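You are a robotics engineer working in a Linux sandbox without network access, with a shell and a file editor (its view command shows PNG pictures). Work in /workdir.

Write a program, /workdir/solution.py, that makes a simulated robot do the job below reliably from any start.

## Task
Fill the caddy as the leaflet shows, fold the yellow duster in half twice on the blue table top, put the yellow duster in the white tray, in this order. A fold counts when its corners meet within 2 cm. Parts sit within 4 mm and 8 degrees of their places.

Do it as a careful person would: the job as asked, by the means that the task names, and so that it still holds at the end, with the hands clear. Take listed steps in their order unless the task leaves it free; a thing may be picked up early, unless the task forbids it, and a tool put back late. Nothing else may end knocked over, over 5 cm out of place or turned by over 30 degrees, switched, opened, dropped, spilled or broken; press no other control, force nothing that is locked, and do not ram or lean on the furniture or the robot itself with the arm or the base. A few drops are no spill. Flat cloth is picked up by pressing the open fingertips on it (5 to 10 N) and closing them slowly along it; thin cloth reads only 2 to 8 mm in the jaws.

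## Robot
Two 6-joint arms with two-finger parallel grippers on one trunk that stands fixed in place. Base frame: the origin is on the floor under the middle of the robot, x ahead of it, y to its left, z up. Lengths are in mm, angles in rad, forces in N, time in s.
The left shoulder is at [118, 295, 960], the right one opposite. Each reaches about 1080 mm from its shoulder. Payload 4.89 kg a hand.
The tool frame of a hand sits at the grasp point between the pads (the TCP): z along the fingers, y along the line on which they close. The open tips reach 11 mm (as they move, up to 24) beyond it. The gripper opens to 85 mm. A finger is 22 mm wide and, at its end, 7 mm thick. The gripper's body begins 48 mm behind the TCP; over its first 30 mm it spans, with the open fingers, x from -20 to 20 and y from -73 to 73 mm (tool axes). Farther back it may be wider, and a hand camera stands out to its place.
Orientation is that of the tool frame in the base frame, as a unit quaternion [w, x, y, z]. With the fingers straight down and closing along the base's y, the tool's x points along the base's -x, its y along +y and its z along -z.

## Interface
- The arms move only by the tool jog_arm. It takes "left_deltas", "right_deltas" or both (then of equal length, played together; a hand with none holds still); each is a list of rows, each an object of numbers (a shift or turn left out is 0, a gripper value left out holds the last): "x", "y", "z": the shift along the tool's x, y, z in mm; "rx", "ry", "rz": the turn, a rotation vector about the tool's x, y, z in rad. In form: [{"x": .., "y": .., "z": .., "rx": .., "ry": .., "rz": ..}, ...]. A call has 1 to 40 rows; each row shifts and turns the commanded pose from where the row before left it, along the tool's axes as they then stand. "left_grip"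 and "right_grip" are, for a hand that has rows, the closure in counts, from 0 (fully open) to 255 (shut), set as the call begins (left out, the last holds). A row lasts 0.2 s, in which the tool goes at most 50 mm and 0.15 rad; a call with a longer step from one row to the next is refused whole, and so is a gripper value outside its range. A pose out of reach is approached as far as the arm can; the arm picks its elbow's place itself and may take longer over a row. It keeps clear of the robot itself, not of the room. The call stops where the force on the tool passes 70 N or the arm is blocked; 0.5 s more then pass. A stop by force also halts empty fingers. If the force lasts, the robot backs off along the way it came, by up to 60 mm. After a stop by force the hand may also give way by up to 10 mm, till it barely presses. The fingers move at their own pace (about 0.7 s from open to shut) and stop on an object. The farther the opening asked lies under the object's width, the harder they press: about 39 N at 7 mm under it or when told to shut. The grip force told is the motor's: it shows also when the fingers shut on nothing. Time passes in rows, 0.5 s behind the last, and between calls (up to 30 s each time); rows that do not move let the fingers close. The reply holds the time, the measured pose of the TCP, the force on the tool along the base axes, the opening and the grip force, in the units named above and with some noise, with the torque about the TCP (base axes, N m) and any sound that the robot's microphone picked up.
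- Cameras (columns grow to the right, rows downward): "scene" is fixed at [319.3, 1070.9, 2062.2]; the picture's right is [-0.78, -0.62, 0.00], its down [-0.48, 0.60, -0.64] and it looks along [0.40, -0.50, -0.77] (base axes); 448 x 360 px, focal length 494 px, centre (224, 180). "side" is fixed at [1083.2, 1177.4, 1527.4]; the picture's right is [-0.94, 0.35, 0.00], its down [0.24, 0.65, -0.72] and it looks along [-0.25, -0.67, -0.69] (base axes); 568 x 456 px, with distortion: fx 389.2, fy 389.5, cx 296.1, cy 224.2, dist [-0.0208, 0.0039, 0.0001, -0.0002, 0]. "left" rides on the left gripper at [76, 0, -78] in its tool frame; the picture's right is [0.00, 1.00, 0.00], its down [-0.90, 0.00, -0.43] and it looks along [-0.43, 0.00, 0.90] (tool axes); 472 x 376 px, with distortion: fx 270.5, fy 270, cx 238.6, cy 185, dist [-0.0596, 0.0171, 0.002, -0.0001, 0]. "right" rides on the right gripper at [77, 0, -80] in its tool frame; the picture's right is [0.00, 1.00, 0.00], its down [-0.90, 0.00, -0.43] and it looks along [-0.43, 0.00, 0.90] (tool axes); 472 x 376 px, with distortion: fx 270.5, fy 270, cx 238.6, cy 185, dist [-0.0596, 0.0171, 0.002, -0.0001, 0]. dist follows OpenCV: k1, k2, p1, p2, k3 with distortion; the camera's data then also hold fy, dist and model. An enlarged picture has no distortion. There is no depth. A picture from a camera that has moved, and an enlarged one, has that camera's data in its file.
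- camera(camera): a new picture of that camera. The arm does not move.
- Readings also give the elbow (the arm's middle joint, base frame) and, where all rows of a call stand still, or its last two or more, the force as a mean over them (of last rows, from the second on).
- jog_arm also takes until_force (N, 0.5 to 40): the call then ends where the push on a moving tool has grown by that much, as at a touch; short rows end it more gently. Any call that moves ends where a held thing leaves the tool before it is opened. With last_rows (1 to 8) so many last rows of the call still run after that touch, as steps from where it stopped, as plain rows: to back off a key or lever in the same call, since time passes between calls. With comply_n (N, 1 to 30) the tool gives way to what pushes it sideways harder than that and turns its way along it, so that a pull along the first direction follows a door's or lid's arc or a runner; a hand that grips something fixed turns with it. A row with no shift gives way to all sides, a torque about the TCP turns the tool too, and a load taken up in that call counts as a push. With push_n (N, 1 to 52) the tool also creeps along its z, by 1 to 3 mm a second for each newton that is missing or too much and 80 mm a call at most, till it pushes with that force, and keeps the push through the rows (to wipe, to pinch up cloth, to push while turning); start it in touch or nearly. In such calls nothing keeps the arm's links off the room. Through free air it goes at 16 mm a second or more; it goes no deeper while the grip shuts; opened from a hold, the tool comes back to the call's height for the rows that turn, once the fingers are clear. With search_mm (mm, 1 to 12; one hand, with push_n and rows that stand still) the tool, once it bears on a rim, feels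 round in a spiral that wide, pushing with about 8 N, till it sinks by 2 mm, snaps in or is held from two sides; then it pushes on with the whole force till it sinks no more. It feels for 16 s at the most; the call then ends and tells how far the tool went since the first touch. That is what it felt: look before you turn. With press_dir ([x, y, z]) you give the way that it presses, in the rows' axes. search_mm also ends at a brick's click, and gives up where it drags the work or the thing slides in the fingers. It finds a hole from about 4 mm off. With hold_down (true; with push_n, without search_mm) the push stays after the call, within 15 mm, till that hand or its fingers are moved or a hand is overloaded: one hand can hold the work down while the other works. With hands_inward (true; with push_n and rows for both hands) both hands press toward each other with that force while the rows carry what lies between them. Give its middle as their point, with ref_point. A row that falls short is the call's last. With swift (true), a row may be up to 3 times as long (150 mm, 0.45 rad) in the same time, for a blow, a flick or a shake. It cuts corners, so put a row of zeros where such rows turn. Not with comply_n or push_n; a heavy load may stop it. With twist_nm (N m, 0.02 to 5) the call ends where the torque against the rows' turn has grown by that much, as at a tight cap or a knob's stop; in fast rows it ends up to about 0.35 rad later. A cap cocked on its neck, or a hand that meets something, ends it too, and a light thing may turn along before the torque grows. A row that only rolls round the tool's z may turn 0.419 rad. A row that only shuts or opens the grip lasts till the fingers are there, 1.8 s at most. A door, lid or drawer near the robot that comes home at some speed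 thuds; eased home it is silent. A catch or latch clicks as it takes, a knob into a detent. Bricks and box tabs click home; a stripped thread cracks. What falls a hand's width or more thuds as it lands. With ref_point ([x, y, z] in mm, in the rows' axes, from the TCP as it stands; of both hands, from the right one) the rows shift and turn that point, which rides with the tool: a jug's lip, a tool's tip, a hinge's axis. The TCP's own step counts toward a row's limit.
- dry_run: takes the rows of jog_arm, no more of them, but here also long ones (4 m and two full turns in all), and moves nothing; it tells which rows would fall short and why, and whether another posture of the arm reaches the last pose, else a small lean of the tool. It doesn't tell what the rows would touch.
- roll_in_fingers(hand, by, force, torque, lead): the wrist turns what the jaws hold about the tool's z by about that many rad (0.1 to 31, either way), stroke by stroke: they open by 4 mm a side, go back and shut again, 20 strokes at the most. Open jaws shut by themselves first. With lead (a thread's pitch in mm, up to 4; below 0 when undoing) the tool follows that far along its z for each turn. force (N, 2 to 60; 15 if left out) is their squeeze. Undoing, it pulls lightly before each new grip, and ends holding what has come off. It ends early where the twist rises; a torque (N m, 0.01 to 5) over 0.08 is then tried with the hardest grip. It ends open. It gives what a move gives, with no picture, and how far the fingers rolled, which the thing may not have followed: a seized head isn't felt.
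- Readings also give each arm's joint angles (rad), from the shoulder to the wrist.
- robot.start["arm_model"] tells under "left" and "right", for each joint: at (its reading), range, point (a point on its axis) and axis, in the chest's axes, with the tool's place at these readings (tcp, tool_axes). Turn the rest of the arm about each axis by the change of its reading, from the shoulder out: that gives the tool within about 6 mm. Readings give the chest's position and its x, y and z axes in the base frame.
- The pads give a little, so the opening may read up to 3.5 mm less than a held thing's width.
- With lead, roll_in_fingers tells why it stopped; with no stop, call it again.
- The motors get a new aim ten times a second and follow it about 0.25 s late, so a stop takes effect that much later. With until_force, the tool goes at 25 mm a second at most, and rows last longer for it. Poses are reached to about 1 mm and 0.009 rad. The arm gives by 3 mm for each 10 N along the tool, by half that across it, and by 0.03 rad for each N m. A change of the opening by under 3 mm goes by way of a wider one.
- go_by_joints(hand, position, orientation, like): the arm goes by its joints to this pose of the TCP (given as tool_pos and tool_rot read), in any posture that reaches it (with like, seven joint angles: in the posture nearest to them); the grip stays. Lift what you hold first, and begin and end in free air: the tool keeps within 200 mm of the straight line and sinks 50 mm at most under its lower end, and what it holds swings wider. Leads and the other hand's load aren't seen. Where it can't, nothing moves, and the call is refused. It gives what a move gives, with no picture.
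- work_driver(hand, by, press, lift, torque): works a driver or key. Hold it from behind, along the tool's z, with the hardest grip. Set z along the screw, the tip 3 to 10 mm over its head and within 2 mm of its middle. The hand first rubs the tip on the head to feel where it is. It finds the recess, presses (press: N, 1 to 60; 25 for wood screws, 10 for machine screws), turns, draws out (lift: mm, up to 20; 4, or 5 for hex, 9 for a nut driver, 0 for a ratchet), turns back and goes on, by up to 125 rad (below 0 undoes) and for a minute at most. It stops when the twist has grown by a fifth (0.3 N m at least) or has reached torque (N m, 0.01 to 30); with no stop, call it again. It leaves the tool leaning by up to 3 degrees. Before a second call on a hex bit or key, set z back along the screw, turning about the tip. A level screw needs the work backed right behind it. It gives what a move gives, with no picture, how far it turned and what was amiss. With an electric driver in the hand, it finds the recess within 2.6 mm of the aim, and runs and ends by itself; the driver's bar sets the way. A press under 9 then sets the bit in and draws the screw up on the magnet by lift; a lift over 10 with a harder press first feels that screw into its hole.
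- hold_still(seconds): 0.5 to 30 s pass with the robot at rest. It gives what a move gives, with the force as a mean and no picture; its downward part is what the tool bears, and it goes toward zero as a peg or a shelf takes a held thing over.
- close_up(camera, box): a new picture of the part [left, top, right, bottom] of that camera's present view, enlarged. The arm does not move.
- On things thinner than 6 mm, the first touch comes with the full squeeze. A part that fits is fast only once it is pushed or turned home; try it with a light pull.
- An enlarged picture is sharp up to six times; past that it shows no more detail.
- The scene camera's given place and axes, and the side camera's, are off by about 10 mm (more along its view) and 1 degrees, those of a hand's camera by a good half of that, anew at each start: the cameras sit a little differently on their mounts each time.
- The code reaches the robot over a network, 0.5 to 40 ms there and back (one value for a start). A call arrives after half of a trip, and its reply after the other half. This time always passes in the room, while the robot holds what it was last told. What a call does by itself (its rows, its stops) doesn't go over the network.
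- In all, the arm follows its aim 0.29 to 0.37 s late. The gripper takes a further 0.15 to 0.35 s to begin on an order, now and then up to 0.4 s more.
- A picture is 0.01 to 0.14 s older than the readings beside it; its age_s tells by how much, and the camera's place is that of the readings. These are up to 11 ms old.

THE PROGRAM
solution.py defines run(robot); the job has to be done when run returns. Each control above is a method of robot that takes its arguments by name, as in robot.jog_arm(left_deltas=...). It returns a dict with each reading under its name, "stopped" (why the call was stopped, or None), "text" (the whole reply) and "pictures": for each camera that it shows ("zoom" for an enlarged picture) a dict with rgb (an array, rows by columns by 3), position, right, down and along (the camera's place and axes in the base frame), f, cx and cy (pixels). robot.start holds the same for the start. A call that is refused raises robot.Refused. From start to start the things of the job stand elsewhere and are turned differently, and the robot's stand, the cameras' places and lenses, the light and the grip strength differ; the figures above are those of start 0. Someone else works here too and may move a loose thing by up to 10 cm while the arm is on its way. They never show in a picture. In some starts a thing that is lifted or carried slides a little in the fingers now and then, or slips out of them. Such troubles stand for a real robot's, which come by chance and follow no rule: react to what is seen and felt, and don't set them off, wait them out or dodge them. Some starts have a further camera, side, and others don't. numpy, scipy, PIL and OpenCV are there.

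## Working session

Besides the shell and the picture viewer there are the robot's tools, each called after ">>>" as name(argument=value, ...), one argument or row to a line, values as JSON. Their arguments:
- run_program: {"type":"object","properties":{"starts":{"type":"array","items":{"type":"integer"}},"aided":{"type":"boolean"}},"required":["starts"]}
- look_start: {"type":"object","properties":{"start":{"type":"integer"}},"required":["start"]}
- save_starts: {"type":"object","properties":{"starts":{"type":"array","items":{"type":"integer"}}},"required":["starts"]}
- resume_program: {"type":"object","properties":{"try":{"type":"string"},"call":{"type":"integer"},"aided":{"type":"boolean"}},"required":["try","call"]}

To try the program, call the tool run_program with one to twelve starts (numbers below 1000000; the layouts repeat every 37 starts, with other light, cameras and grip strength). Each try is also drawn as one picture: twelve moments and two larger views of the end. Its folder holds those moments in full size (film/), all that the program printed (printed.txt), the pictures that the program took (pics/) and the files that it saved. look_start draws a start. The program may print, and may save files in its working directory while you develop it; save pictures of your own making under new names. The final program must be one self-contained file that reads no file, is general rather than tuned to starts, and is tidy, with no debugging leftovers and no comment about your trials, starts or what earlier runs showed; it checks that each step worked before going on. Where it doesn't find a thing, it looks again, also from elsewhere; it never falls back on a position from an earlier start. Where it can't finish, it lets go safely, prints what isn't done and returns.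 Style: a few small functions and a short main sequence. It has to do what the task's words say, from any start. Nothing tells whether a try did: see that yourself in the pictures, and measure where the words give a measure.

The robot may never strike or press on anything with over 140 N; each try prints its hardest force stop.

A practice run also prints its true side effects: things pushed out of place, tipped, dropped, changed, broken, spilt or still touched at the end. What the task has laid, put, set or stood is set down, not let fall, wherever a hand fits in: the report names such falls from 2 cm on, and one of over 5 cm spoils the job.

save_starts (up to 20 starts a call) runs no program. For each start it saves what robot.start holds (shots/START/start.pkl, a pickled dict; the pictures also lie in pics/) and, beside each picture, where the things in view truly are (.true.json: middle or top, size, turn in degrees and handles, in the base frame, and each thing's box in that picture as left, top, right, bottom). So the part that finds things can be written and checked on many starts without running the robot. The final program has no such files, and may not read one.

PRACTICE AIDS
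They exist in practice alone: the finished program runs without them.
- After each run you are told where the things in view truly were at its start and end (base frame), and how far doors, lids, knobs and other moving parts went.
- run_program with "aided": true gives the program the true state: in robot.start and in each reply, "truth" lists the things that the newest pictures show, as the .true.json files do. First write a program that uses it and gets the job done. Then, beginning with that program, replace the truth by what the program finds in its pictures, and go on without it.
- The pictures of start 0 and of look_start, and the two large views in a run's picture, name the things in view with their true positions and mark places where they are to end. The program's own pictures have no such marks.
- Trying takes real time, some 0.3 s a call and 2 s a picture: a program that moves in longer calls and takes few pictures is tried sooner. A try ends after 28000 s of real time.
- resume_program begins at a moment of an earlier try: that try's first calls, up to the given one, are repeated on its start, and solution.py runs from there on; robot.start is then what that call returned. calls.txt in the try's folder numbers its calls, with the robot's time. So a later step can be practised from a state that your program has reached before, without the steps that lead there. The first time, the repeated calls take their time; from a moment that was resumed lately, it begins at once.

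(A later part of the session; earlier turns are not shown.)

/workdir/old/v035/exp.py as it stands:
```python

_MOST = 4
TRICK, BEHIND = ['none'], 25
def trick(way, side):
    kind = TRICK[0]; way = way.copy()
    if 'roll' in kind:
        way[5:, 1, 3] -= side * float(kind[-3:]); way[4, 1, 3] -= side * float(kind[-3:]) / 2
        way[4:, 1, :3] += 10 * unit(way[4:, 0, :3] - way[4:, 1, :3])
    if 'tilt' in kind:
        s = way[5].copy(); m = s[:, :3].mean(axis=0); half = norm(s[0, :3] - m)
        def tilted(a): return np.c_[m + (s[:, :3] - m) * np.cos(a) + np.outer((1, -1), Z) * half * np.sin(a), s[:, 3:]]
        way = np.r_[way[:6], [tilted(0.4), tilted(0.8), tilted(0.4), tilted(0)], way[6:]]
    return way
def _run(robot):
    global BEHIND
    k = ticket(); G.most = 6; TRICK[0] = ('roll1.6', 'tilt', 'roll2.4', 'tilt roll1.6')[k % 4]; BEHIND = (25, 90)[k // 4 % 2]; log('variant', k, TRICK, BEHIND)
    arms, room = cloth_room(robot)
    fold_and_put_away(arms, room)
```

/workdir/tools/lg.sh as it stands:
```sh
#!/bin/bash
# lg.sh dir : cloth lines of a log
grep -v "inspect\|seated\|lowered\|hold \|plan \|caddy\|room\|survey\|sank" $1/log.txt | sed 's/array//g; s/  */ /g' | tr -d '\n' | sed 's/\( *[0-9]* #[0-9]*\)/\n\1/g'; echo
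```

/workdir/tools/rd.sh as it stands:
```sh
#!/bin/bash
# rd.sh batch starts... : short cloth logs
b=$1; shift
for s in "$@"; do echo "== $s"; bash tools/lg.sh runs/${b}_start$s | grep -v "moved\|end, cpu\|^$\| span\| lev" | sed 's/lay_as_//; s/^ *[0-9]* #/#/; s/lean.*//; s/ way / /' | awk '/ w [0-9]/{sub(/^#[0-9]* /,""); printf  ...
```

```bash
cd /workdir; cat src/85_hands.py src/90_duster.py
```

```text
# ---------------------------------------------------------------- hands on cloth
# A step of a hand is x, y, z of its fingertips, the bearing along which it closes, and how far its palm tips that way.
# A way is a list of steps for one or two hands, of which the first is on the cloth.

LEANS = np.radians(np.arange(-60, 61, 7.5))
BALL_RADII = np.r_[50, 55, 50, 50, np.full(14, 55), 105, 85]


def wrapped(angle):
    return (angle + np.pi) % (2 * np.pi) - np.pi


def steps_at(points, bearings, tilts=0):
    return np.c_[points, bearings + np.zeros(len(points)), tilts + np.zeros(len(points))]


def grips(room, points, directions):
    """Steps with the fingertips on whatever lies under the points, closing along these directions."""
    return steps_at(np.c_[points[:, :2], room.ground(points)], bearing(directions))


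def pair(middle, angle, span):
    """The places of two hands that stand this far apart along a line."""
    return middle + np.outer((span / 2, -span / 2), heading(np.float64(angle)))


def hand_options(arm, sky, step, flip, pinching):
    """The best poses of the hand for a step, and their costs. To pinch, it may only lean along the fingertips."""
    lean, tilt = (grid(LEANS[3:-3], [step[4]]) if pinching else grid(LEANS, [step[4], *LEANS])).T[..., None]
    out, ridge = heading(step[3]), heading(step[3] + np.pi / 2)
    fingers = np.sin(lean) * ridge - np.cos(lean) * (np.sin(tilt) * out + np.cos(tilt) * Z)
    rise = 11 * np.abs(np.sin(lean)) + np.maximum(sky.base + 3 + 16 * np.abs(np.sin(tilt)) - step[2], 0) * (not pinching)
    poses = frame(step[:3] + rise * Z, flip * ridge, fingers) @ pose(-finger_tip(0) * Z)
    costs = (lean ** 2 + (tilt - step[4]) ** 2)[:, 0]
    best = np.flatnonzero(arm.reaches(poses) & (fingers[:, 2] < -0.4))
    best = best[np.argsort(costs[best])][:80]
    best = best[sky.hand_gap(arm, poses[best], 40 if pinching else 15, 3) > -12]
    return poses[best], costs[best]


def arm_balls(arm, poses):
    """Centres of balls that fill the hand, the wrist, the forearm and the upper arm."""
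    links = arm.links(poses)
    aside = -135 * arm.side * arm.wrist(at(poses), axis(poses, 2))[0]
    upper = np.stack([links[:, -1] + aside, (links[:, -1] + arm.shoulder) / 2 + aside], axis=1)
    return np.concatenate([carry(poses, [(0, 0, -45), (0, 0, -105), (55, 0, -100), (0, 0, -170)]), links, upper], axis=1)


def stance(arms, sky, steps, flips, pinching):
    """Poses for a step of one or both hands that lean little and keep the arms apart; None if there are none."""
    options = [hand_options(arm, sky, step, flip, pinching) for arm, step, flip in zip(arms, steps, flips)]
    if not all(len(costs) for _, costs in options):
        return None
    if len(arms) == 1:
        return [options[0][0][0]]
    (first, first_costs), (second, second_costs) = options
    distances = norm(arm_balls(arms[0], first)[:, None, :, None] - arm_balls(arms[1], second)[:, None])
    gaps = np.min(distances - BALL_RADII - BALL_RADII[:, None], axis=(2, 3))
    costs = first_costs[:, None] + second_costs + (np.maximum(55 - gaps, 0) / 45) ** 2
    i, j = np.unravel_index(costs.argmin(), costs.shape)
    return [first[i], second[j]] if gaps[i, j] > 20 else None


def hand_paths(arms, sky, way):
    """Each hand's poses along the way; None if one of its steps cannot be taken."""
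    way, poses = np.array(way), {}
    upright = frame(way[..., :3], heading(way[..., 3] + np.pi / 2), -Z)
    rolls = [np.unwrap(arm.roll(upright[:, k])) for k, arm in enumerate(arms)]
    flips = [np.sign(np.cos((roll.max() + roll.min()) / 2)) for roll in rolls]
    for k in np.roll(range(len(way)), 1):
        poses[k] = stance(arms, sky, way[k], flips, k == 0)
        if poses[k] is None:
            return None
    return dict(zip(arms, np.swapaxes([poses[k] for k in range(len(way))], 0, 1)))


def strain(arm, points):
    """Grows with the lean that the hand needs to get to the points; infinite where it plainly cannot."""
    distance = norm((points - arm.shoulder)[..., :2])
    return np.where(distance < 1070, (np.maximum(distance - 880, 0) / 100) ** 2, np.inf)


def effort(arms, way):
    """How far the hands must stretch on this way, and how much the arms cross."""
    points = np.array(way)[..., :3]
    crossing = unit(points[:, 0] - points[:, -1]) @ unit(arms[-1].shoulder - arms[0].shoulder)
    return sum(strain(arm, points[:, k]).max() for k, arm in enumerate(arms)) + 8 * max(crossing.max() - 0.2, 0)


def easiest(sky, choices):
    """Of choices of a cost, arms and a way: the hands' paths for the best way that they can go, and that way."""
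    costs = np.array([cost + effort(arms, way) for cost, arms, way in choices])
    for k in np.argsort(costs)[:min(60, np.isfinite(costs).sum())]:
        _, arms, way = choices[k]
        paths = hand_paths(arms, sky, way)
        if paths and can_move({arm: [shifted(path[0], HOVER * Z), *path] for arm, path in paths.items()}):
            return paths, np.array(way)
    raise Trouble("the hands cannot get to the duster")


def follow(paths, first, last=None, **options):
    return move({arm: path[first:last] for arm, path in paths.items()}, **options)


def touch_down(paths, sky, opening, evenly=False):
    """Put the fingertips on the cloth where their paths begin; if asked, tip each hand till both of them bear alike."""
    for arm, path in paths.items():
        travel(arm, sky, shifted(path[0], HOVER * Z), opening=opening, speed=240, low=True)
    for _ in range(2):
        move({arm: [shifted(path[0], 28 * Z)] for arm, path in paths.items()})
    unloaded = {arm: arm.torque for arm in paths}
    for arm, path in paths.items():
        arm.go(shifted(path[0], -12 * Z), speed=25, until_force=4)
    rows = {arm: [np.zeros(6)] * 4 for arm in paths}
    for _ in range(3 * evenly):
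        jog(rows, push_n=8)
        ridges = {arm: np.cross(axis(arm.pose, 1), Z) for arm in paths}
        torques = {arm: (arm.torque - unloaded[arm]) @ ridge for arm, ridge in ridges.items()}
        log('  lev', *['%.2f' % t for a, t in torques.items()])
        if max(map(abs, torques.values())) < 0.08:
            break
        for arm in paths:
            rows[arm] = [np.r_[0, 0, 0, 0.04 * torques[arm] * ridges[arm] @ arm.pose[:3, :3]], *rows[arm][1:]]


def pinch(paths, sky, opening, thickness, evenly=False):
    """Press the open fingertips on the cloth, push it to under the next step, close them along it, and check on a
    short lift how much they hold."""
    touch_down(paths, sky, opening, evenly)
    slack = {arm: (at(path[1]) - at(path[0])) * (1, 1, 0) for arm, path in paths.items()}
    if max(map(norm, slack.values())) > 8:
        jog({arm: [np.zeros(6)] * 3 + [np.r_[by @ arm.pose[:3, :3] / 3, 0, 0, 0]] * 3 for arm, by in slack.items()}, push_n=5)
    jog({arm: [np.zeros(6)] * 6 for arm in paths}, opening=0, push_n=7)
    move({arm: [shifted(arm.pose, 12 * Z)] for arm in paths}, speed=60, opening=0)
    held = [arm.opening for arm in paths]
    if not all(thickness[0] < width < thickness[1] for width in held):
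        move({arm: [shifted(arm.pose, -6 * Z)] for arm in paths}, speed=60)
        let_loose(paths, opening)
        raise Trouble(f"the fingers took {held} mm of the duster")


def draw_out(paths, k):
    """Part the two hands as their step k says, but only till the cloth is taut; they then keep that span."""
    if follow(paths, k, k + 1, speed=20, until_force=2.5):
        first, second = paths
        short = norm(at(paths[first][k]) - at(paths[second][k])) - norm(at(first.pose) - at(second.pose))
        inward = (short / 2 + 12) * unit(at(paths[second]) - at(paths[first]))
        paths[first], paths[second] = shifted(paths[first], inward), shifted(paths[second], -inward)
    follow(paths, k, k + 1)


def let_loose(arms, opening, backward=False):
    """Open the hands and take them off the cloth: straight up or, from under a layer, first backward."""
    jog({arm: [np.zeros(6)] for arm in arms}, opening=opening)
    away = {arm: shifted(arm.pose, -45 * (axis(arm.pose, 2) if backward else -Z)) for arm in arms}
    move({arm: [arm.within_reach(T)] for arm, T in away.items()}, speed=60)
    lift_clear(arms)


def lift_clear(arms):
    move({arm: [arm.within_reach(shifted(arm.pose, 60 * Z + 15 * level(arm.shoulder - at(arm.pose))))] for arm in arms}, speed=150)


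# ---------------------------------------------------------------- spreading, folding and putting away the duster

INSET, CORNER_OPENING = 23, 42
ANY_LAYERS, SEVERAL_LAYERS = (0.9, 15), (3, 15)
SHEET_ENDS = (325, 245, 230, 215, 200, 185, 170, 155, 140)


def corner_grips(room, duster, tips, aside=0):
    """Steps that pinch a ridge across each of these tips."""
    outward = duster.outward[tips]
    return grips(room, duster.tips[tips] - 11 * outward + np.cross(Z, outward) * np.reshape(aside, (-1, 1)), outward)


def put_down(arms, room, sky):
    """After a mishap, lay what is still held on the table, with one hand."""
    holding = [arm for arm in arms if 0.8 < arm.opening < 15][:1]
    let_loose([arm for arm in arms if arm not in holding], 40)
    for arm in holding:
        start = steps_at(carry(arm.pose, [finger_tip(0) * Z]) + 30 * Z, bearing(axis(arm.pose, 1)))
        lift_clear([arm])
        park(arms[arm is arms[0]])
        lanes = diagonal(room, arm.side), room.bay @ pose((90, -60 * arm.side, 0), arm.side * np.pi / 2 * Z)
        paths, _ = easiest(sky, [(9 * k, [arm], way) for k, lane in enumerate(lanes) for way in trailing(start, lane)])
        follow(paths, 1, speed=150)
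        let_loose([arm], 40)


def fetch(arm, room, sky, duster):
    """Take the duster by its crispest tip, and lay it out along the bay's diagonal."""
    choices = [(5 * bluntness + cost, [arm], way) for k, bluntness in enumerate(duster.bluntness)
               for cost, way in enumerate(trailing(corner_grips(room, duster, [k]), diagonal(room, arm.side)))]
    paths, _ = easiest(sky, choices)
    pinch(paths, sky, CORNER_OPENING, ANY_LAYERS)
    follow(paths, 1, 3, speed=170)
    follow(paths, 3, speed=130)
    let_loose([arm], CORNER_OPENING)


def lay_as_triangle(arms, room, sky, duster):
    """Lift the duster by two crisp tips far apart, draw it out between them, and lay it down folded on that line."""
    side, choices = arms[0].side, []
    for ends in map(list, permutations(range(len(duster.tips)), 2)):
        apart = norm(np.subtract(*duster.tips[ends]))
        if apart > 150:
            way = laying(corner_grips(room, duster, ends, [ASIDE * arm.side for arm in arms]), 405, diagonal(room, -side), side, FROM_THE_DIAGONAL)
            choices.append((20 * duster.bluntness[ends].sum() - apart / 8, arms, way))
    paths, _ = easiest(sky, choices)
    pinch(paths, sky, CORNER_OPENING, ANY_LAYERS)
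    follow(paths, 1, 3, speed=170)
    draw_out(paths, 3)
    follow(paths, 4, speed=130)
    let_loose(arms, CORNER_OPENING)


def leg_holds(room, duster):
    """Holds on a triangle. Along the leg to its sharper end one layer stands out: one hand takes the very edge of that
    near the apex, the other takes an end of the fold."""
    legs = sorted(duster.legs(), key=lambda leg: leg[1])
    apex, along = legs[0][2], unit(legs[0][0] - legs[0][2])
    for (end, _, _), (cost, inset, slack, span) in zip(legs, ((0, 29, 21, DUSTER - 68), (10, 13, 0, DUSTER - 25))):
        inward = unit(duster.middle - end)
        start = grips(room, np.array([apex + inset * along, end + 16 * inward]), np.array([along, -inward]))
        yield cost, start, np.outer((slack, 0), along), span


def edge_holds(room, duster):
    """Holds on an open duster: each hand takes up one of its edges near a corner. A hem only opens where it hangs at
    the bottom, so the edge should be one of full length, and best the one that trailed last time."""
    for k in range(4):
        ends, along = duster.corners[[k - 1, k]], unit(duster.corners[k] - duster.corners[k - 1])
        inward = unit(np.cross(along, np.cross(duster.middle - ends[0], along)))
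        start = grips(room, ends + np.outer((INSET, -INSET), along) + 13 * inward, inward)
        short = max(DUSTER - 6 - duster.sides[[k - 1, k - 3]].mean(), 0)
        yield 2 * short - 12 * inward @ axis(room.bay, 0) + HINT * inward @ axis(room.bay, 1), start, np.zeros((2, 3)), DUSTER - 2 * INSET


def slide(arm, room, sky, first, last):
    """Press on the duster in the bay, and slide it in from one x to another."""
    way = [grips(room, carry(room.bay, [(x, 0, 0)]), axis(room.bay, 1)) for x in (first, last)]
    paths, _ = easiest(sky, [(0, [arm], way)])
    touch_down(paths, sky, FULLY_OPEN)
    arm.go(shifted(paths[arm][1], at(arm.pose) - at(paths[arm][0])), speed=60, push_n=5)
    let_loose([arm], FULLY_OPEN)


def lay_as_sheet(arms, room, sky, holds):
    """Lift the duster by two neighbouring corners, and draw it over the table's edge into the bay."""
    choices = []
    for cost, start, slack, span in holds:
        for order, end in product(([0, 1], [1, 0]), SHEET_ENDS):
            way = laying(start[order], span, room.bay, arms[0].side, as_a_sheet(end))
            way[1:3, :, :3] += slack[order]
            choices.append((cost - min(end, 260) / 10, arms, way))
    paths, way = easiest(sky, choices)
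    pinch(paths, sky, CORNER_OPENING, ANY_LAYERS)
    follow(paths, 1, 3, speed=170)
    draw_out(paths, 3)
    follow(paths, 4, -2, speed=130)
    jog({arm: [np.zeros(6)] for arm in arms}, opening=18)
    follow(paths, -2, speed=70)
    lift_clear(arms)
    end = local(room.bay, way[-3, 0, :3])[0]
    if end < SHEET_ENDS[0] - 1:
        park(arms[1])
        slide(arms[0], room, sky, end - 70, SHEET_ENDS[0] - 70)


def spread_out(arms, room, sky, duster):
    """Get the duster one step nearer to lying flat."""
    if duster.legs():
        lay_as_sheet(arms, room, sky, leg_holds(room, duster))
    elif duster.share > 0.55:
        lay_as_sheet(arms, room, sky, edge_holds(room, duster))
    else:
        lay_as_triangle(arms, room, sky, duster)


def fold(arms, room, sky, duster):
    """Lift the duster by the line on which it is to be folded, and draw it, hanging in half, onto the table."""
    choices = []
    for corners, cuts in ((np.roll(duster.corners, k, axis=0), np.roll(duster.cuts, k)) for k in range(4)):
        a, b = corners[:2].mean(axis=0), corners[2:].mean(axis=0)
        across = (norm(corners[0] - corners[1]) + norm(corners[2] - corners[3])) / 2
        on_top = arms[0].side * np.cross(a - b, corners - b)[:, 2] > 0
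        start = grips(room, np.array([a, b]) + np.outer((INSET, -INSET), unit(b - a)), np.cross(Z, b - a))
        for end in (180, 160, 150, 142) if across > 0.8 * DUSTER else ():
            way = laying(start, norm(b - a) * 1.025 - 2 * INSET, room.bay, arms[0].side, over_the_edge(DUSTER / 2 - 15, end))
            choices.append((abs(across - DUSTER) / 5 + cuts[on_top].max() / 5 - end / 40, arms, way))
    paths, _ = easiest(sky, choices)
    pinch(paths, sky, OPEN[duster.share < 0.7], ANY_LAYERS if duster.share > 0.7 else SEVERAL_LAYERS, evenly=True)
    where('pinched', paths)
    follow(paths, 1, 6, speed=130)
    where('hanging', paths)
    follow(paths, 6, 7, speed=130)
    follow(paths, 7, speed=100)
    where('laid', paths)
    let_loose(arms, 22, backward=True)


def find_tray(arm, room, sky):
    view = look(arm, room.table, at(room.tray), (-60, 0, 450), sky=sky)
    room.tray = locate([view], "white", TRAY_HALF, Chart(room.tray, (260, 260), 4))


def put_in_tray(arms, room, duster, closed_side):
    """Take the folded duster by the middle of its closed side and draw it over the tray's rim; returns that side's way."""
    sky = Skyline(room, PARTS)
    middles = (duster.corners + np.roll(duster.corners, 1, axis=0)) / 2
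    k = np.argmax(middles @ closed_side)
    out = level(middles[k] - middles[k - 2])
    start, choices = grips(room, middles[k:k + 1] - 19 * out, out) + (0, 0, 0, 0, 0.14), []
    for lane in room.tray @ pose((4 - TRAY_HEIGHT) * Z, np.outer(np.arange(4) * np.pi / 2, Z)):
        turn = wrapped(bearing(axis(lane, 0)) - bearing(out))
        down = [steps_at(carry(lane, [(x, 0, z)]), bearing(out) + turn, tilt)
                for x, z, tilt in ((-180, 187, 0), (-175, 140, 0), (-95, 107, 0.07), (-16, 68, 0.14), (52, 12, 0.2))]
        way = [start, start + (0, 0, 60, 0, 0), start + (0, 0, 170, 0, 0), *down]
        choices += [(0.3 * abs(turn) + cost, [arm], way) for cost, arm in enumerate(arms)]
    paths, way = easiest(sky, choices)
    if arms[0] not in paths:
        park(arms[0])
    pinch(paths, sky, 48, SEVERAL_LAYERS)
    follow(paths, 1, 4, speed=130)
    follow(paths, 4, speed=100)
    let_loose(paths, 22, backward=True)
    return heading(way[-1, 0, 3])


def in_the_tray(room, duster):
    return outside(local(room.tray, duster.outline), TRAY_HALF).max() < -3


def fold_and_put_away(arms, room):
    """Look at the duster, take the step that its shape calls for, and so on till it lies folded in the tray."""
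    room.duster[:], room.bay = False, find_bay(room)
    near, made, closed_side = carry(room.bay, [DUSTER / 2 * X])[0], 0, None
    for _ in range(18):
        sky = Skyline(room, PARTS)
        try:
            duster = see_duster(arms, room, sky, near, 2 + 3 * made)
            folds = max((times for times in range(made + 1) if duster.lies_folded(times)), default=None)
            near, made = carry(room.bay, [DUSTER / 2 * X])[0], folds or 0
            if folds is None:
                spread_out(arms, room, sky, duster)
            elif folds < 2:
                fold(arms, room, sky, duster)
                made, closed_side = folds + 1, axis(room.bay, 0)
            else:
                find_tray(arms[0], room, sky)
                if in_the_tray(room, duster):
                    return
                closed_side, near = put_in_tray(arms, room, duster, closed_side), at(room.tray)
        except Trouble as trouble:
            print(trouble)
            with suppress(Trouble):
                put_down(arms, room, sky)
    print("the duster does not lie folded twice in the tray")
```

```bash
cd /workdir; cat exp.py; cat lab0.py; cat dev.py
```

```text
_MOST = 4
ASIDE, HINT, OPEN = 0, 0, (70, 70)
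def where(tag, paths):
    arm = next(iter(paths)); _R.camera(camera=arm.name)
    log('  ' + tag, state(), 'tips', tf([tip(a) for a in paths]))
def pat(arms, room, sky, duster):
    arm = arms[0]
    for k in np.argsort(bearing(duster.corners - duster.middle)):
        out = level(duster.corners[k] - duster.middle)
        way = [grips(room, duster.corners[[k]] - d * out, out) + (0, 0, z, 0, 0) for d, z in ((20, 0), (48, 30), (22, 8))]
        paths, _ = easiest(sky, [(0, [arm], way)]); path = paths[arm]
        travel(arm, sky, path[1], opening=12, speed=240, low=True); arm.go(path[2], speed=80)
        arm.go(shifted(path[0], -12 * Z), speed=25, until_force=9); arm.go(shifted(arm.pose, 40 * Z))
def closed_side(room, duster):
    middles = (duster.corners + np.roll(duster.corners, 1, axis=0)) / 2
    k = np.argmax(middles @ G.closed)
    return middles[k], level(middles[k] - middles[k - 2])
def tray_lanes(room, offset=0): return room.tray @ pose((4 - TRAY_HEIGHT) * Z, np.outer(np.arange(4) * np.pi / 2 + offset, Z))
def blocked(room, sky, points): return np.mean(~room.on(points, 'table') | (sky.top(points, 10) > sky.base + 12))
INTO = ((-95, 72, 0.1), (-16, 52, 0.14), (52, 12, 0.2))
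def carry_in(paths, sky, opening=48):
    pinch(paths, sky, opening, SEVERAL_LAYERS); where('pinched', paths)
    follow(paths, 1, -2, speed=90); where('at rim', paths)
    follow(paths, -2, speed=90); where('laid', paths)
    let_loose(paths, 22, backward=True)
def tray_turned(arms, room, sky, duster):
    _, out = closed_side(room, duster); choices, stands = [], []
    for lane in tray_lanes(room):
        stand = lane @ pose((-215, 0, -4)); turn = wrapped(bearing(axis(lane, 0)) - bearing(out)); mid = duster.corners.mean(axis=0)
        way = [steps_at((mid + t * (at(stand) - mid))[None] * (1, 1, 0) + sky.base * Z, bearing(out) + np.pi / 2 + s * turn) for t, s in ((0, 0), (0.15, 0.5), (0.3, 1), (1, 1))]
        choices.append((norm(at(stand) - mid) / 100 + 20 * blocked(room, sky, carry(stand, grid(np.linspace(-84, 84, 7), np.linspace(-84, 84, 7), [0]))), arms[:1], way)); stands.append(stand)
    paths, way = easiest(sky, choices); arm = arms[0]; G.stand = stand = min(stands, key=lambda s: norm(at(s) - way[-1, 0, :3]))
    touch_down(paths, sky, FULLY_OPEN); dz = (at(arm.pose) - at(paths[arm][0]))[2]
    P = paths[arm]; arm.go(*[shifted(T, (at(P[0])[2] - at(T)[2] + dz) * Z) for T in P[1:]], speed=60, push_n=3)
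    let_loose([arm], FULLY_OPEN)
    duster = see_duster(arms, room, sky, at(stand), 8); G.closed = axis(stand, 0); middle, out = closed_side(room, duster)
    start = grips(room, middle[None] - 19 * out, out) + (0, 0, 0, 0, 0.14); lane = stand @ pose((215, 0, 4)); turn = wrapped(bearing(axis(lane, 0)) - bearing(out))
    way = [start, start + (0, 0, 60, 0, 0)] + [steps_at(carry(lane, [(x, 0, z)]), bearing(out) + turn, tilt) for x, z, tilt in INTO]
    carry_in(easiest(sky, [(0, arms[:1], way)])[0], sky)
def tray_corner(arms, room, sky, duster):
    k = np.argmax(duster.corners @ (G.closed + arms[0].side * np.cross(Z, G.closed))); out = level(duster.corners[k] - duster.corners[k - 2])
    start, choices = grips(room, duster.corners[[k]] - 24 * out, out) + (0, 0, 0, 0, 0.14), []
    for lane in tray_lanes(room, np.pi / 4):
        turn = wrapped(bearing(axis(lane, 0)) - bearing(out))
        down = [steps_at(carry(lane, [(x, 0, z)]), bearing(out) + turn, tilt) for x, z, tilt in ((-270, 250, 0), (-260, 205, 0), (-190, 150, 0), (-110, 110, 0.07), (0, 70, 0.14), (80, 12, 0.2))]
        way = [start, start + (0, 0, 60, 0, 0), start + np.r_[-80 * out[:2], 250, 0, 0], *down]
        choices.append((0.3 * abs(turn) + 20 * blocked(room, sky, carry(lane, grid(np.linspace(-290, -170, 5), [-40, 0, 40], [0]))), arms[:1], way))
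    carry_in(easiest(sky, choices)[0], sky)
def tray_trailer(arms, room, sky, duster):
    middle, out = closed_side(room, duster); start, choices = grips(room, middle[None] - 19 * out, out) + (0, 0, 0, 0, 0.14), []
    for lane in tray_lanes(room):
        a, d = start[0, :3] - 95 * out, carry(lane, [(-215, 0, -4)])[0]; reach = 0.4 * norm(d - a)
        b, c = a + reach * out, d - reach * axis(lane, 0); t = np.linspace(0, 1, 9)[1:, None]
        tail = (1 - t) ** 3 * a + 3 * t * (1 - t) * ((1 - t) * b + t * c) + t ** 3 * d
        ahead = level((1 - t) ** 2 * (b - a) + 2 * t * (1 - t) * (c - b) + t ** 2 * (d - c))
        angles = np.unwrap(np.r_[start[0, 3], bearing(ahead)])[1:]
        curve = steps_at(tail + 80 * ahead + Z * np.minimum(35 + 50 * t, 72), angles, 0.14)[:, None]
        way = [start, start + (0, 0, 30, 0, 0), *curve] + [steps_at(carry(lane, [(x, 0, z)]), angles[-1], tilt) for x, z, tilt in INTO]
        choices.append((np.abs(np.diff(angles)).max() + norm(d - a) / 100 + 20 * blocked(room, sky, np.r_[tail, tail + 60 * ahead]), arms[:1], way))
    carry_in(easiest(sky, choices)[0], sky)
def _run(robot):
    global ASIDE, HINT, OPEN
    arms, room = cloth_room(robot)
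    k = ticket(arms[0].name); G.most = 14; j = k + (arms[0].side < 0)
    ASIDE, OPEN, pats, tray = (7, 0, 7)[k % 3], ((70, 70), (52, 56))[j % 2], j // 2 % 2, (tray_turned, tray_corner, tray_trailer)[k % 3]
    HINT = 3 * arms[0].side
    log('variant', k, ASIDE, OPEN, pats, tray.__name__)
    room.duster[:], room.bay = False, find_bay(room); near = carry(room.bay, [DUSTER / 2 * X])[0]; made = 0; G.closed = axis(room.bay, 0)
    for n in range(12):
        sky = Skyline(room, PARTS)
        try:
            duster = see_duster(arms, room, sky, near, 2 + 3 * made)
            if made == 0 and not duster.lies_folded(0):
                if n > 5: return
                spread_out(arms, room, sky, duster)
            elif made < 2:
                if made == 0 and pats: pat(arms, room, sky, duster); duster = see_duster(arms, room, sky, near, 2)
                fold(arms, room, sky, duster); made += 1
            else:
                find_tray(arms[0], room, sky); tray(arms, room, sky, duster); see_duster(arms, room, sky, at(room.tray), 12); find_tray(arms[0], room, sky); return
        except Trouble as trouble:
            print(trouble)
            with suppress(Trouble): put_down(arms, room, sky)

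# ======== cloth logging
import os, sys, json, glob
def ticket(name=''):
    for k in range(99):
        try: os.mkdir('/tmp/queue/%s%d' % (name, k)); return k
        except FileExistsError: pass
G = SimpleNamespace(room=None, arms=None, rounds=0, most=7)
def true_corners(): return np.array((_R.truth.get('yellow duster') or {}).get('own_corners') or np.zeros((4, 3)), float)
def tf(p, n=3): return str(local(G.room.table, np.asarray(p)[..., :3])[..., :n].round().astype(int).tolist()).replace(' ', '').replace('],[', ' ').replace('[[', '[').replace(']]', ']')
def state():
    C = true_corners()
    if not C.any(): return ''
    d = np.sort(norm(C[:, None] - C)[np.triu_indices(4, 1)])
    return tf(C) + (' SPREAD %d' % d[-1] if d[-1] < 90 else ' GAPS %d %d' % tuple(d[:2]) if d[1] < 70 else '')
def tip(arm): return carry(arm.pose, [finger_tip(arm.opening) * Z])[0]
def peek(arms, width=70):
    for arm in arms:
        lens = arm.lens; p = local(arm.pose @ arm.camera_in_tool, tip(arm)); size = np.array(lens['rgb'].shape[1::-1])
        m = np.array([lens['cx'], lens['cy']]) + lens['f'] * p[:2] / p[2]; half = size * min(0.999, lens["f"] * width / p[2] / size[1]) / 2
        m = np.clip(m, half, size - half); _R.close_up(camera=arm.name, box=np.r_[m - half, m + half].tolist())
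def _seen(d, arms, room, *a):
    G.room, G.arms = room, arms
    log('SEE %.2f' % d.share, d.size.round(), 'rag %d' % d.ragged, 'TRI' * bool(d.legs()), *['F%d' % t for t in range(3) if d.lies_folded(t)], state(), norm(true_corners() - np.roll(true_corners(), 1, 0)).round().astype(int) if d.share > 0.58 else '')
    G.rounds += 1
    if G.rounds >= G.most: raise _Enough()
def _easy(r, sky, ch):
    p, w = r
    if G.room: log(' way', sys._getframe(2).f_code.co_name, ''.join(a.name[0] for a in p), tf(w[0], 2), tf(w[-1], 2), 'lean', [[int(np.degrees(np.arccos(min(1, -q[k][2, 2])))) for k in (0, -1)] for q in p.values()])
if 'OFFLINE' not in os.environ:
    _after('see_duster', _seen); _after('easiest', _easy)
    _after('pinch', lambda r, paths, *a: (log(' w', *['%.1f/%d' % (a.opening, a.readings[a.name + '_gripper_force']) for a in paths])))
    _after('can_move', lambda r, p: r or log(' dry run says no'))
    _after('draw_out', lambda r, paths, k: log(' span %d' % norm(np.subtract(*map(tip, paths)))))
    _after('find_tray', lambda r, arm, room, sky: log(' tray', tf(at(room.tray)), 'corners in it', local(room.tray, true_corners())[:, :2].round().astype(int).tolist()))
def true_parts():
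    for part in PARTS:
        t = _R.truth.get(part.name); h = part.shape.height
        part.pose = t and pose(t['centre'], np.radians(t['yaw'] + 90) * Z) @ pose(turn=(t['tilt'] > 45) * np.pi / 2 * X) @ pose(-h / 2 * Z)
def clear_parts(arm, room):
    spots = [room.table @ pose((-260 + 55 * (k % 5), 440 + 60 * (k // 5), 0) if arm.side > 0 else (170 + 60 * (k // 5), -250 - 60 * (k % 5), 0)) for k in range(7)]
    for part in sorted([p for p in PARTS if p.pose is not None], key=lambda p: -middle_of(p)[2]):
        if local(room.table, middle_of(part))[1] > 205: continue
        c = middle_of(part); low = part.pose[2, 2] < 0.7
        hold = frame(c * [1, 1, 0] + (760 + 4 if low else c[2] + part.shape.height / 2 - 2) * Z, axis(part.pose, 2) if low else axis(part.pose, 0), -Z)
        if abs(arm.roll(hold)) > 1.6: hold = hold @ pose(turn=np.pi * Z)
        sky = Skyline(room, PARTS); travel(arm, sky, shifted(hold, 70 * Z), opening=68, speed=240); arm.go(hold); arm.grip(0); part.pose = None
        goal = shifted(hold, (at(spots.pop(0)) - c) * [1, 1, 0])
        try:
            arm.go(arm.within_reach(shifted(hold, 170 * Z)), shifted(goal, 170 * Z), shifted(goal, 12 * Z), speed=240)
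            arm.go(shifted(goal, -12 * Z), speed=25, until_force=3)
        except Trouble: pass
        arm.grip(68); arm.go(shifted(arm.pose, 150 * Z), speed=240)
def cloth_room(robot):
    readings = dict(robot.start); arms = [Arm(robot, name, readings) for name in ("left", "right")]
    table = find_table(robot, arms); arms = sorted(arms, key=lambda arm: norm(arm.shoulder - at(table)))
    park(arms[1]); room = explore(arms[0], table); true_parts(); clear_parts(arms[0], room)
    G.room, G.arms = room, arms
    pickle.dump((arms[0].name, arms[0].mount_error, arms[0].balance, {k: v for k, v in room.__dict__.items() if k not in ('chart', 'fine')}, robot.start['arm_model'], robot.start['pictures'], {k: v for k, v in robot.start.items() if k not in ('pictures', 'truth', 'text')}), open('state.pkl', 'wb'))
    return arms, room
def resumed_room(robot, d):
    name, me, bal, rd, _, pics, st = pickle.load(open('/workdir/runs/%s/state.pkl' % d, 'rb'))
    now = robot.start; robot.start = dict(st, pictures=pics); readings = dict(robot.start)
    arms = sorted([Arm(robot, n, readings) for n in ('left', 'right')], key=lambda a: a.name != name)
    readings.update({k: v for k, v in now.items() if k != 'pictures'})
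    arms[0].mount_error, arms[0].balance = me, bal; room = Room(rd['table']); room.__dict__.update(rd)
    room.duster = room.duster * False; room.bay = find_bay(room); G.room, G.arms = room, arms
    return arms, room


# ======== development harness (not part of the final program)
import pickle, time, traceback, builtins, functools
_run = run
np.set_printoptions(suppress=True, precision=1, linewidth=200)
def _offline(r): return type(r).__name__ == 'Replay'
class _Rec:
    def __init__(s, robot):
        s.robot, s.Refused, s.start, s.calls, s.truth, s.t = robot, robot.Refused, robot.start, [], {}, 0
        s.f = open('rec.pkl', 'wb') if not _offline(robot) else None
        s.keep('start', {}, robot.start)
    def keep(s, name, k, r):
        s.calls.append(name); s.t = r.get('time_s', s.t)
        for t in r.get('truth') or []:
            o = s.truth.get(t['name']); c = lambda t: np.array(t.get('centre', t.get('top')), float)
            if o and norm(c(t) - c(o)) > 4 and t['name'] != _HELD[0] and _L and 'duster' not in t['name']: log('  moved', t['name'], c(t) - c(o), t.get('tilt'))
            s.truth[t['name']] = t
        if r.get('stopped') and 'as much as was asked' not in r['stopped'] and _L: log('  stop:', r['stopped'][:110])
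        if s.f:
            r = dict(r, text=r.get('text', '')[:300] if r.get('stopped') or k.get('search_mm') else ''); r['truth'] = [{q: t.get(q) for q in ('name', 'centre', 'top', 'yaw', 'tilt', 'own_corners', 'lies_open', 'top_z') if q in t} for t in r.get('truth') or []]; k = {q: (len(v) if q.endswith('deltas') else v) for q, v in k.items()}; r['pictures'] = {n: dict(p, rgb=None) for n, p in (r.get('pictures') or {}).items()}
            pickle.dump((name, k, r), s.f); s.f.flush()
    def __getattr__(s, name):
        def call(**k):
            try: r = getattr(s.robot, name)(**k)
            except s.Refused as e:
                s.keep(name, k, {'refused': str(e)}); raise
            s.keep(name, k, r); return r
        return call
_R = None; _L = None; _HELD = [None]
def log(*a):
    _L.write('%5.0f #%d ' % (_R.t, len(_R.calls) - 1) + ' '.join(('%.2f' % x) if isinstance(x, float) else str(x) for x in a) + '\n'); _L.flush()
_TROUBLES = [0]
class _Enough(BaseException): pass
def print(*a):
    log('!!', *a); _TROUBLES[0] += 1
    if _TROUBLES[0] >= _MOST and not _offline(_R.robot): raise _Enough()
_MOST = 4
def _err(part, T=None):
    T = part.pose if T is None else T; t = _R.truth.get(part.name)
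    if T is None or not t: return '-'
    c = carry(T, [[0, 0, part.shape.height / 2]])[0]; tilt = np.degrees(np.arccos(np.clip(T[2, 2], -1, 1)))
    return '%s/%.0f(%d)' % (c - t['centre'] if norm(c - t['centre']) > 1.8 else 'ok', tilt, t['tilt'])
def _after(name, f):
    g = globals()[name]
    @functools.wraps(g)
    def h(*a, **k):
        r = g(*a, **k); f(r, *a, **k); return r
    globals()[name] = h
_after('explore', lambda r, arm, t: log('room', at(r.table), np.degrees(bearing(axis(r.table, 0))), 'caddy', at(r.caddy) - _R.truth.get('track care caddy', {}).get('centre', 0), 'mount', at(arm.mount_error)))
_after('survey', lambda r, *a, **k: log('survey', *[p.name.replace('wheel ', '')[:4] + ':' + _err(p) for p in PARTS if not p.placed and (p.pose is None or not _R.truth.get(p.name) or norm(middle_of(p) - _R.truth[p.name]['centre']) > 4)]))
_after('inspect', lambda r, arm, room, p: log('inspect', p.name, len(r), _err(p)))
_after('plan_transfer', lambda r, *a: (not r or r.cost > 4) and log('plan', *([r.cost, 'tilts', int(np.degrees(np.arccos(min(1, -(r.start @ r.hold)[2, 2])))), int(np.degrees(np.arccos(min(1, -(r.goal @ r.hold)[2, 2])))), 'open', r.pick_opening, r.place_opening] if r else [None])))
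_after('pick', lambda r, arm, room, p, *a: _HELD.__setitem__(0, p.name))
_c = [None]
def _tc(r, room, views, *a):
    if not r and len(views) > 2 or (_c[0] is not None and room.caddy is not _c[0]): log('caddy', r, len(views), at(room.caddy) - _R.truth.get('track care caddy', {}).get('centre', 0))
    _c[0] = room.caddy
_after('track_caddy', _tc)
_after('lower', lambda r, arm, t: at(arm.pose)[2] - at(t)[2] > 3 and log('lowered', at(arm.pose)[2] - at(t)[2]))
_after('seen_hold', lambda r, arm, p, hold: (r is not hold or not _err(p, arm.pose @ np.linalg.inv(r)).startswith('ok')) and log('hold', step_between(r, hold) * [1, 1, 1, 57, 57, 57] if r is not hold else 'kept', 'true', _err(p, arm.pose @ np.linalg.inv(r))))
_after('seen_seated', lambda r, arm, room, p: log('seated', r, _err(p)))
_after('put_aside', lambda r, arm, room, p, *a: log('aside', p.name, r))
def run(robot):
    global _R, _L
    _L = open('log.txt' if not _offline(robot) else '/tmp/replay_log.txt', 'w'); _R = _Rec(robot)
    try: _run(_R)
    except _Enough: pass
    except Exception:
        log(traceback.format_exc()[-900:])
        if _offline(robot): raise
    log('end, cpu', time.process_time()); _L.close(); _R.f and _R.f.close()
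```

```bash
cd /workdir; tail -22 runs/037_start10/log.txt | cut -c1-200; bash tools/rd.sh 037 22 17 12 6 15 7 9| cut -c1-150 | grep -v Traceback
```

```text
  415 #189  span 281
  442 #200 SEE 1.01 [333. 336.] rag 8  F0 [-287,105,1 -260,-225,1 62,-200,16 45,120,1] [332 331 323 321]
  442 #201  way fold lr [-121,92 -98,-190] [-125,106 -125,-186] lean [[0, 34], [0, 26]]
  464 #208   lev 0.10 0.07
  465 #209   lev -0.09 0.07
  466 #210   lev -0.06 0.08
  474 #212 Traceback (most recent call last):
  File "solution.py", line 1818, in run
    try: _run(_R)
         ~~~~^^^^
  File "solution.py", line 1970, in _run
    fold(arms, room, sky, duster); made += 1
    ~~~~^^^^^^^^^^^^^^^^^^^^^^^^^
  File "solution.py", line 1675, in fold
    pinch(paths, sky, OPEN[duster.share < 0.7], ANY_LAYERS if duster.share > 0.7 else SEVERAL_LAYERS, evenly=True)
    ~~~~~^^^^^^^^^^^^^^^^^^^^^^^^^^^^^^^^^^^^^^^^^^^^^^^^^^^^^^^^^^^^^^^^^^^^^^^^^^^^^^^^^^^^^^^^^^^^^^^^^^^^^^^^^
  File "solution.py", line 1799, in h
    r = g(*a, **k); f(r, *a, **k); return r
                    ~^^^^^^^^^^^^
TypeError: <lambda>() got an unexpected keyword argument 'evenly'

  474 #212 end, cpu 32.13
== 22
#35 stop: stopped in row 15 (left hand): the held thing left the tool; the commanded pose is now the measured one
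#51 variant 2 7 (70, 70) 1 tray_trailer
#58 SEE 0.24 [169. 216.] rag 49 [-110,-27,2 -65,-94,24 -234,-56,2 -221,37,2]
#59 triangle lr [-221,24 -69,-90] [24,115 -262,-171]  w 2.5/21 1.8/20
#81 SEE 0.49 [316. 319.] rag 217 TRI [-278,114,3 -258,-191,16 -261,120,5 42,113,9]
#82 sheet lr [-274,86 -249,-178] [-20,102 -20,-158]  w 2.3/8 2.6/21
#100 slide l [-130,-28] [-50,-28] 
#115 SEE 0.81 [276. 338.] rag 28 [63,108,15 58,-126,2 -274,-96,2 -255,115,9] [318 234 333 212]
#116 sheet lr [53,97 -244,111] [-20,113 -20,-169]  w 2.3/20 1.5/20
#135 slide l [-130,-28] [-50,-28] 
#150 SEE 1.02 [333. 340.] rag 7 F0 [27,131,14 -291,111,2 -268,-222,2 57,-188,20] [320 319 334 327]
#151 pat l [-255,-202] [-254,-200] 
#155 !! the hands cannot get to the duster
#161 put_down l [-252,-202] [38,129] 
#173 SEE 1.02 [334. 339.] rag 9 F0 [33,132,15 -286,116,2 -268,-220,2 57,-189,20] [322 320 336 327]
#174 pat l [-254,-200] [-252,-198] 
#178 !! the hands cannot get to the duster
#184 put_down l [-253,-199] [38,129] 
#196 SEE 1.02 [335. 339.] rag 8 F0 [39,132,14 -282,119,2 -269,-218,2 57,-189,20] [322 321 337 328]
#197 pat l [-254,-199] [-253,-198] 
#201 !! the hands cannot get to the duster
#207 put_down l [-251,-198] [38,129] 
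#219 SEE 1.02 [335. 338.] rag 8 F0 [40,133,15 -282,119,2 -269,-218,2 57,-189,20] [322 323 337 328]
#220 pat l [-254,-199] [-253,-198] 
#224 !! the hands cannot get to the duster
== 17
#56 stop: stopped in row 3 (right hand): the held thing left the tool; the commanded pose is now the measured one
#58 variant 4 0 (52, 56) 0 tray_corner
#65 SEE 0.24 [167. 216.] rag 53 [-109,-34,1 -65,-101,23 -234,-62,1 -221,30,1]
#66 triangle rl [-68,-93 -215,18] [24,-183 -262,103]  w 2.5/37 1.8/38
#88 SEE 0.49 [239. 432.] rag 156 TRI [-269,-199,1 43,-177,21 -279,-178,4 -260,121,1]
#89 sheet rl [34,-175 -239,-196] [-65,-170 -65,90]  w 2.4/37 3.8/7
#108 slide r [-175,-40] [-50,-40] 
#123 SEE 0.77 [282. 329.] rag 39 [28,111,3 50,-142,1 -273,-66,1 -237,138,17] [266 254 332 208]
#124 sheet rl [-19,-144 -257,-112] [-65,-181 -65,101]  w 1.9/38 2.1/37
#141 slide r [-175,-40] [-50,-40] 
#156 SEE 0.80 [273. 332.] rag 25 [-232,-201,1 -25,-175,31 -14,113,3 -206,120,1] [322 211 290 192]
#157 sheet rl [15,-206 -211,-190] [-65,-181 -65,101]  w 1.7/37 1.9/38
#175 slide r [-175,-40] [-50,-40] 
#190 SEE 0.94 [332. 340.] rag 22 [46,98,16 -24,-107,1 -324,-179,0 -262,134,17] [310 218 308 320]
#191 sheet rl [-19,-169 -308,-184] [-65,-181 -65,101]  w 2.0/37 1.8/37
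#208 slide r [-175,-40] [-50,-40] 
#223 SEE 0.90 [325. 331.] rag 9 [-242,-258,1 -40,-185,8 33,117,15 -284,61,1] [322 215 311 323]
#224 sheet rl [-233,-233 -272,45] [-65,-181 -65,101]  w 2.1/37 2.4/38
#241 slide r [-175,-40] [-50,-40] 
#256 SEE 1.02 [334. 334.] rag 15 [50,-200,19 -277,-202,9 -279,131,1 32,112,14] [312 327 333 312]
== 12
#52 variant 1 0 (70, 70) 1 tray_corner
#59 SEE 0.24 [167. 216.] rag 54 [-110,-33,1 -65,-101,23 -234,-62,1 -221,30,1]
#60 triangle rl [-68,-93 -214,18] [24,-175 -262,111]  w 2.3/22 1.9/22
#82 SEE 0.48 [232. 431.] rag 158 TRI [-262,-191,1 40,-168,29 -276,-164,3 -253,112,1]
#83 sheet rl [-248,-188 -276,87] [-80,-184 -80,120]  w 2.1/23 3.5/23
#100 slide r [-190,-32] [-50,-32] 
#115 SEE 0.67 [303. 321.] rag 32 [31,-155,12 -279,-100,6 -191,-13,1 25,148,21] [303 315 124 270]
#116 sheet rl [13,-138 -255,-93] [-80,-173 -80,109]  w 2.4/22 2.2/22
#133 slide r [-190,-32] [-50,-32] 
#148 SEE 0.95 [328. 332.] rag 13 [28,-185,3 35,126,15 -289,138,1 -294,-193,1] [323 311 324 331]
#149 dry run says no
#150 dry run says no
#151 dry run says no
#152 dry run says no
#153 sheet rl [18,111 -261,123] [-80,-173 -80,109]  w 2.6/23 2.3/22
#171 slide r [-190,-32] [-50,-32] 
#186 SEE 1.01 [334. 337.] rag 10 F0 [-293,-213,1 29,-190,16 21,133,1 -311,110,1] [324 324 323 333]
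#187 pat r [-280,-199] [-278,-198] 
#191 !! the hands cannot get to the duster
#197 put_down r [-278,-197] [38,-189] 
#209 SEE 1.01 [335. 337.] rag 9 F0 [-295,-213,1 26,-197,11 22,132,1 -311,110,1] [324 322 329 334]
#210 pat r [-279,-200] [-278,-198] 
#214 !! the hands cannot get to the duster
#220 put_down r [-278,-199] [38,-189] 
#232 SEE 1.02 [336. 338.] rag 6 F0 [-296,-213,1 30,-200,4 22,132,1 -311,110,1] [324 326 332 334]
#233 pat r [-280,-200] [-278,-198] 
#237 !! the hands cannot get to the duster
#243 put_down r [-279,-199] [38,-189] 
#255 SEE 1.02 [336. 337.] rag 8 F0 [-296,-213,1 32,-201,4 22,132,1 -311,110,1] [324 328 333 334]
#256 pat r [-280,-200] [-278,-199] 
#260 !! the hands cannot get to the duster
== 6
#52 variant 5 7 (70, 70) 1 tray_trailer
#59 SEE 0.24 [167. 215.] rag 52 [-111,-34,1 -66,-101,23 -235,-63,1 -221,30,1]
#60 triangle rl [-74,-98 -221,15] [24,-187 -262,99]  w 1.9/24 1.8/24
#83 SEE 0.47 [293. 324.] rag 206 TRI [-259,-197,1 48,-181,5 -279,-184,5 -237,69,1]
#84 sheet rl [-243,-193 -263,75] [-125,-195 -125,108]  w 3.0/4 3.7/7
#101 slide r [-235,-44] [-50,-44] 
#122 !! the duster was not found
#138 !! the duster was not found
#154 !! the duster was not found
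#170 !! the duster was not found
== 15
#52 variant 3 7 (52, 56) 1 tray_turned
#59 SEE 0.24 [167. 215.] rag 53 [-103,-33,2 -59,-100,24 -227,-59,2 -212,34,2]
#60 triangle lr [-213,20 -68,-95] [24,107 -262,-179]  w 2.0/34 2.0/34
#82 SEE 0.47 [234. 426.] rag 151 TRI [-276,106,3 -258,-206,23 -255,116,5 37,96,8]
#83 sheet lr [-274,76 -253,-195] [60,94 60,-166]  w 2.3/35 2.3/34
#106 SEE 0.86 [331. 336.] rag 44 [76,116,22 52,-183,3 -211,-222,3 -240,98,4] [317 300 266 321]
#107 sheet lr [55,107 -235,99] [60,105 60,-177]  w 2.1/35 1.2/34
#120 stop: stopped in row 4 (right hand): the held thing left the tool; the commanded pose is now the measured one
#120 !! a move stopped in row 4 (right hand): the held thing left the tool; the commanded pose is now the measured one
#126 put_down l [0,115] [38,121] 
#138 SEE 0.33 [135. 375.] rag 37 [58,150,14 -112,18,2 -223,-95,2 -69,-85,24]
#139 triangle lr [67,121 -207,-89] [24,107 -262,-179] 
#148 stop: stopped in row 2 (right hand): the held thing left the tool; the commanded pose is now the measured one
#148 !! a move stopped in row 2 (right hand): the held thing left the tool; the commanded pose is now the measured one
#154 put_down l [67,121] [38,121] 
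#166 SEE 0.29 [143. 311.] rag 50 [21,86,27 -98,-28,15 -97,-54,2 -14,43,2] GAPS 29 60
#167 triangle lr [-33,121 -129,-61] [24,107 -262,-179]  w 3.1/34 1.4/35
#189 SEE 0.65 [266. 345.] rag 76 [-98,144,22 -227,109,2 -198,-93,2 -89,60,3] [ 87 136 205 189]
#190 sheet lr [-11,65 -234,-142] [60,105 60,-177] 
#202 !! the fingers took [4.0, 0.0] mm of the duster
#212 SEE 0.65 [263. 346.] rag 67 [-82,139,14 -222,110,2 -197,-94,2 -75,56,4] [ 84 144 206 194]
== 7
#45 variant 0 7 (70, 70) 0 tray_turned
#52 SEE 0.24 [167. 216.] rag 54 [-111,-33,2 -66,-100,24 -235,-62,2 -222,31,2]
#53 triangle lr [-221,15 -73,-97] [24,99 -262,-187]  w 2.6/5 1.9/32
#75 SEE 0.47 [304. 314.] rag 207 TRI [-278,99,3 -260,-197,27 -263,104,5 33,83,2]
#76 sheet lr [-273,69 -255,-191] [60,86 60,-174]  w 2.6/32 2.4/32
#99 SEE 0.47 [225. 434.] rag 150 TRI [82,94,22 58,-198,2 85,105,7 -231,130,12]
#100 sheet lr [57,105 -215,124] [60,86 60,-174]  w 3.4/33 8.4/33
#124 SEE 0.39 [222. 398.] rag 143 [57,115,16 -217,131,15 34,102,20 11,-181,25]
#125 triangle lr [-206,122 23,-170] [24,99 -262,-187]  w 3.0/32 2.4/32
#147 SEE 0.39 [220. 413.] rag 138 [-170,65,2 78,58,13 -139,15,2 -196,-242,2]
#148 triangle lr [70,54 -204,-234] [24,99 -262,-187]  w 2.3/32 3.5/33
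#170 SEE 0.46 [240. 418.] rag 149 TRI [-274,106,2 33,92,17 -211,92,2 -230,-201,9]
#171 sheet lr [-271,75 -238,-193] [60,86 60,-174]  w 2.3/9 3.4/33
#194 SEE 0.82 [312. 329.] rag 23 [18,105,4 -250,103,11 -239,-220,2 49,-174,9] [281 268 323 292]
== 9
#42 stop: stopped in row 9 (right hand): the held thing left the tool; the commanded pose is now the measured one
#48 stop: stopped in row 3 (right hand): the held thing left the tool; the commanded pose is now the measured one
#50 variant 0 7 (52, 56) 0 tray_turned
#57 SEE 0.24 [167. 216.] rag 53 [-110,-34,1 -65,-101,23 -234,-63,1 -221,29,1]
#58 triangle rl [-74,-98 -221,15] [24,-183 -262,103]  w 2.3/29 1.8/29
#80 SEE 0.46 [225. 421.] rag 146 TRI [-253,-193,2 36,-175,24 -273,-178,2 -244,102,1]
#81 sheet rl [-239,-191 -271,82] [-80,-192 -80,111]  w 2.0/12 3.1/29
#98 slide r [-190,-40] [-50,-40] 
#113 SEE 0.57 [271. 327.] rag 46 [42,-143,11 -283,-92,1 -232,27,1 -93,117,27]
#114 sheet rl [37,-149 -259,-86] [-80,-181 -80,101]  w 1.8/29 2.3/29
#131 slide r [-190,-40] [-50,-40] 
#146 SEE 0.86 [329. 337.] rag 33 [27,-187,3 -99,96,15 -297,151,1 -307,-176,1] [335 309 206 327]
#147 sheet rl [9,-176 -287,-165] [-80,-181 -80,101]  w 2.2/30 2.4/30
#164 slide r [-190,-40] [-50,-40] 
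#179 SEE 0.85 [330. 335.] rag 31 [38,-191,8 -297,-193,1 -295,136,1 -100,99,19] [322 336 329 199]
#180 sheet rl [-280,-172 -280,139] [-80,-181 -80,101]  w 2.3/29 2.0/29
#197 slide r [-190,-40] [-50,-40] 
#212 SEE 0.88 [332. 332.] rag 47 [-297,-209,7 35,-187,2 -94,92,15 -294,122,1] [331 332 308 202]
#213 sheet rl [-286,-190 -282,114] [-80,-181 -80,101]  w 2.5/30 2.3/29
#230 slide r [-190,-40] [-50,-40] 
#245 SEE 0.87 [332. 332.] rag 34 [29,-204,13 -301,-203,10 -299,124,7 -98,93,15] [323 330 327 203]
```

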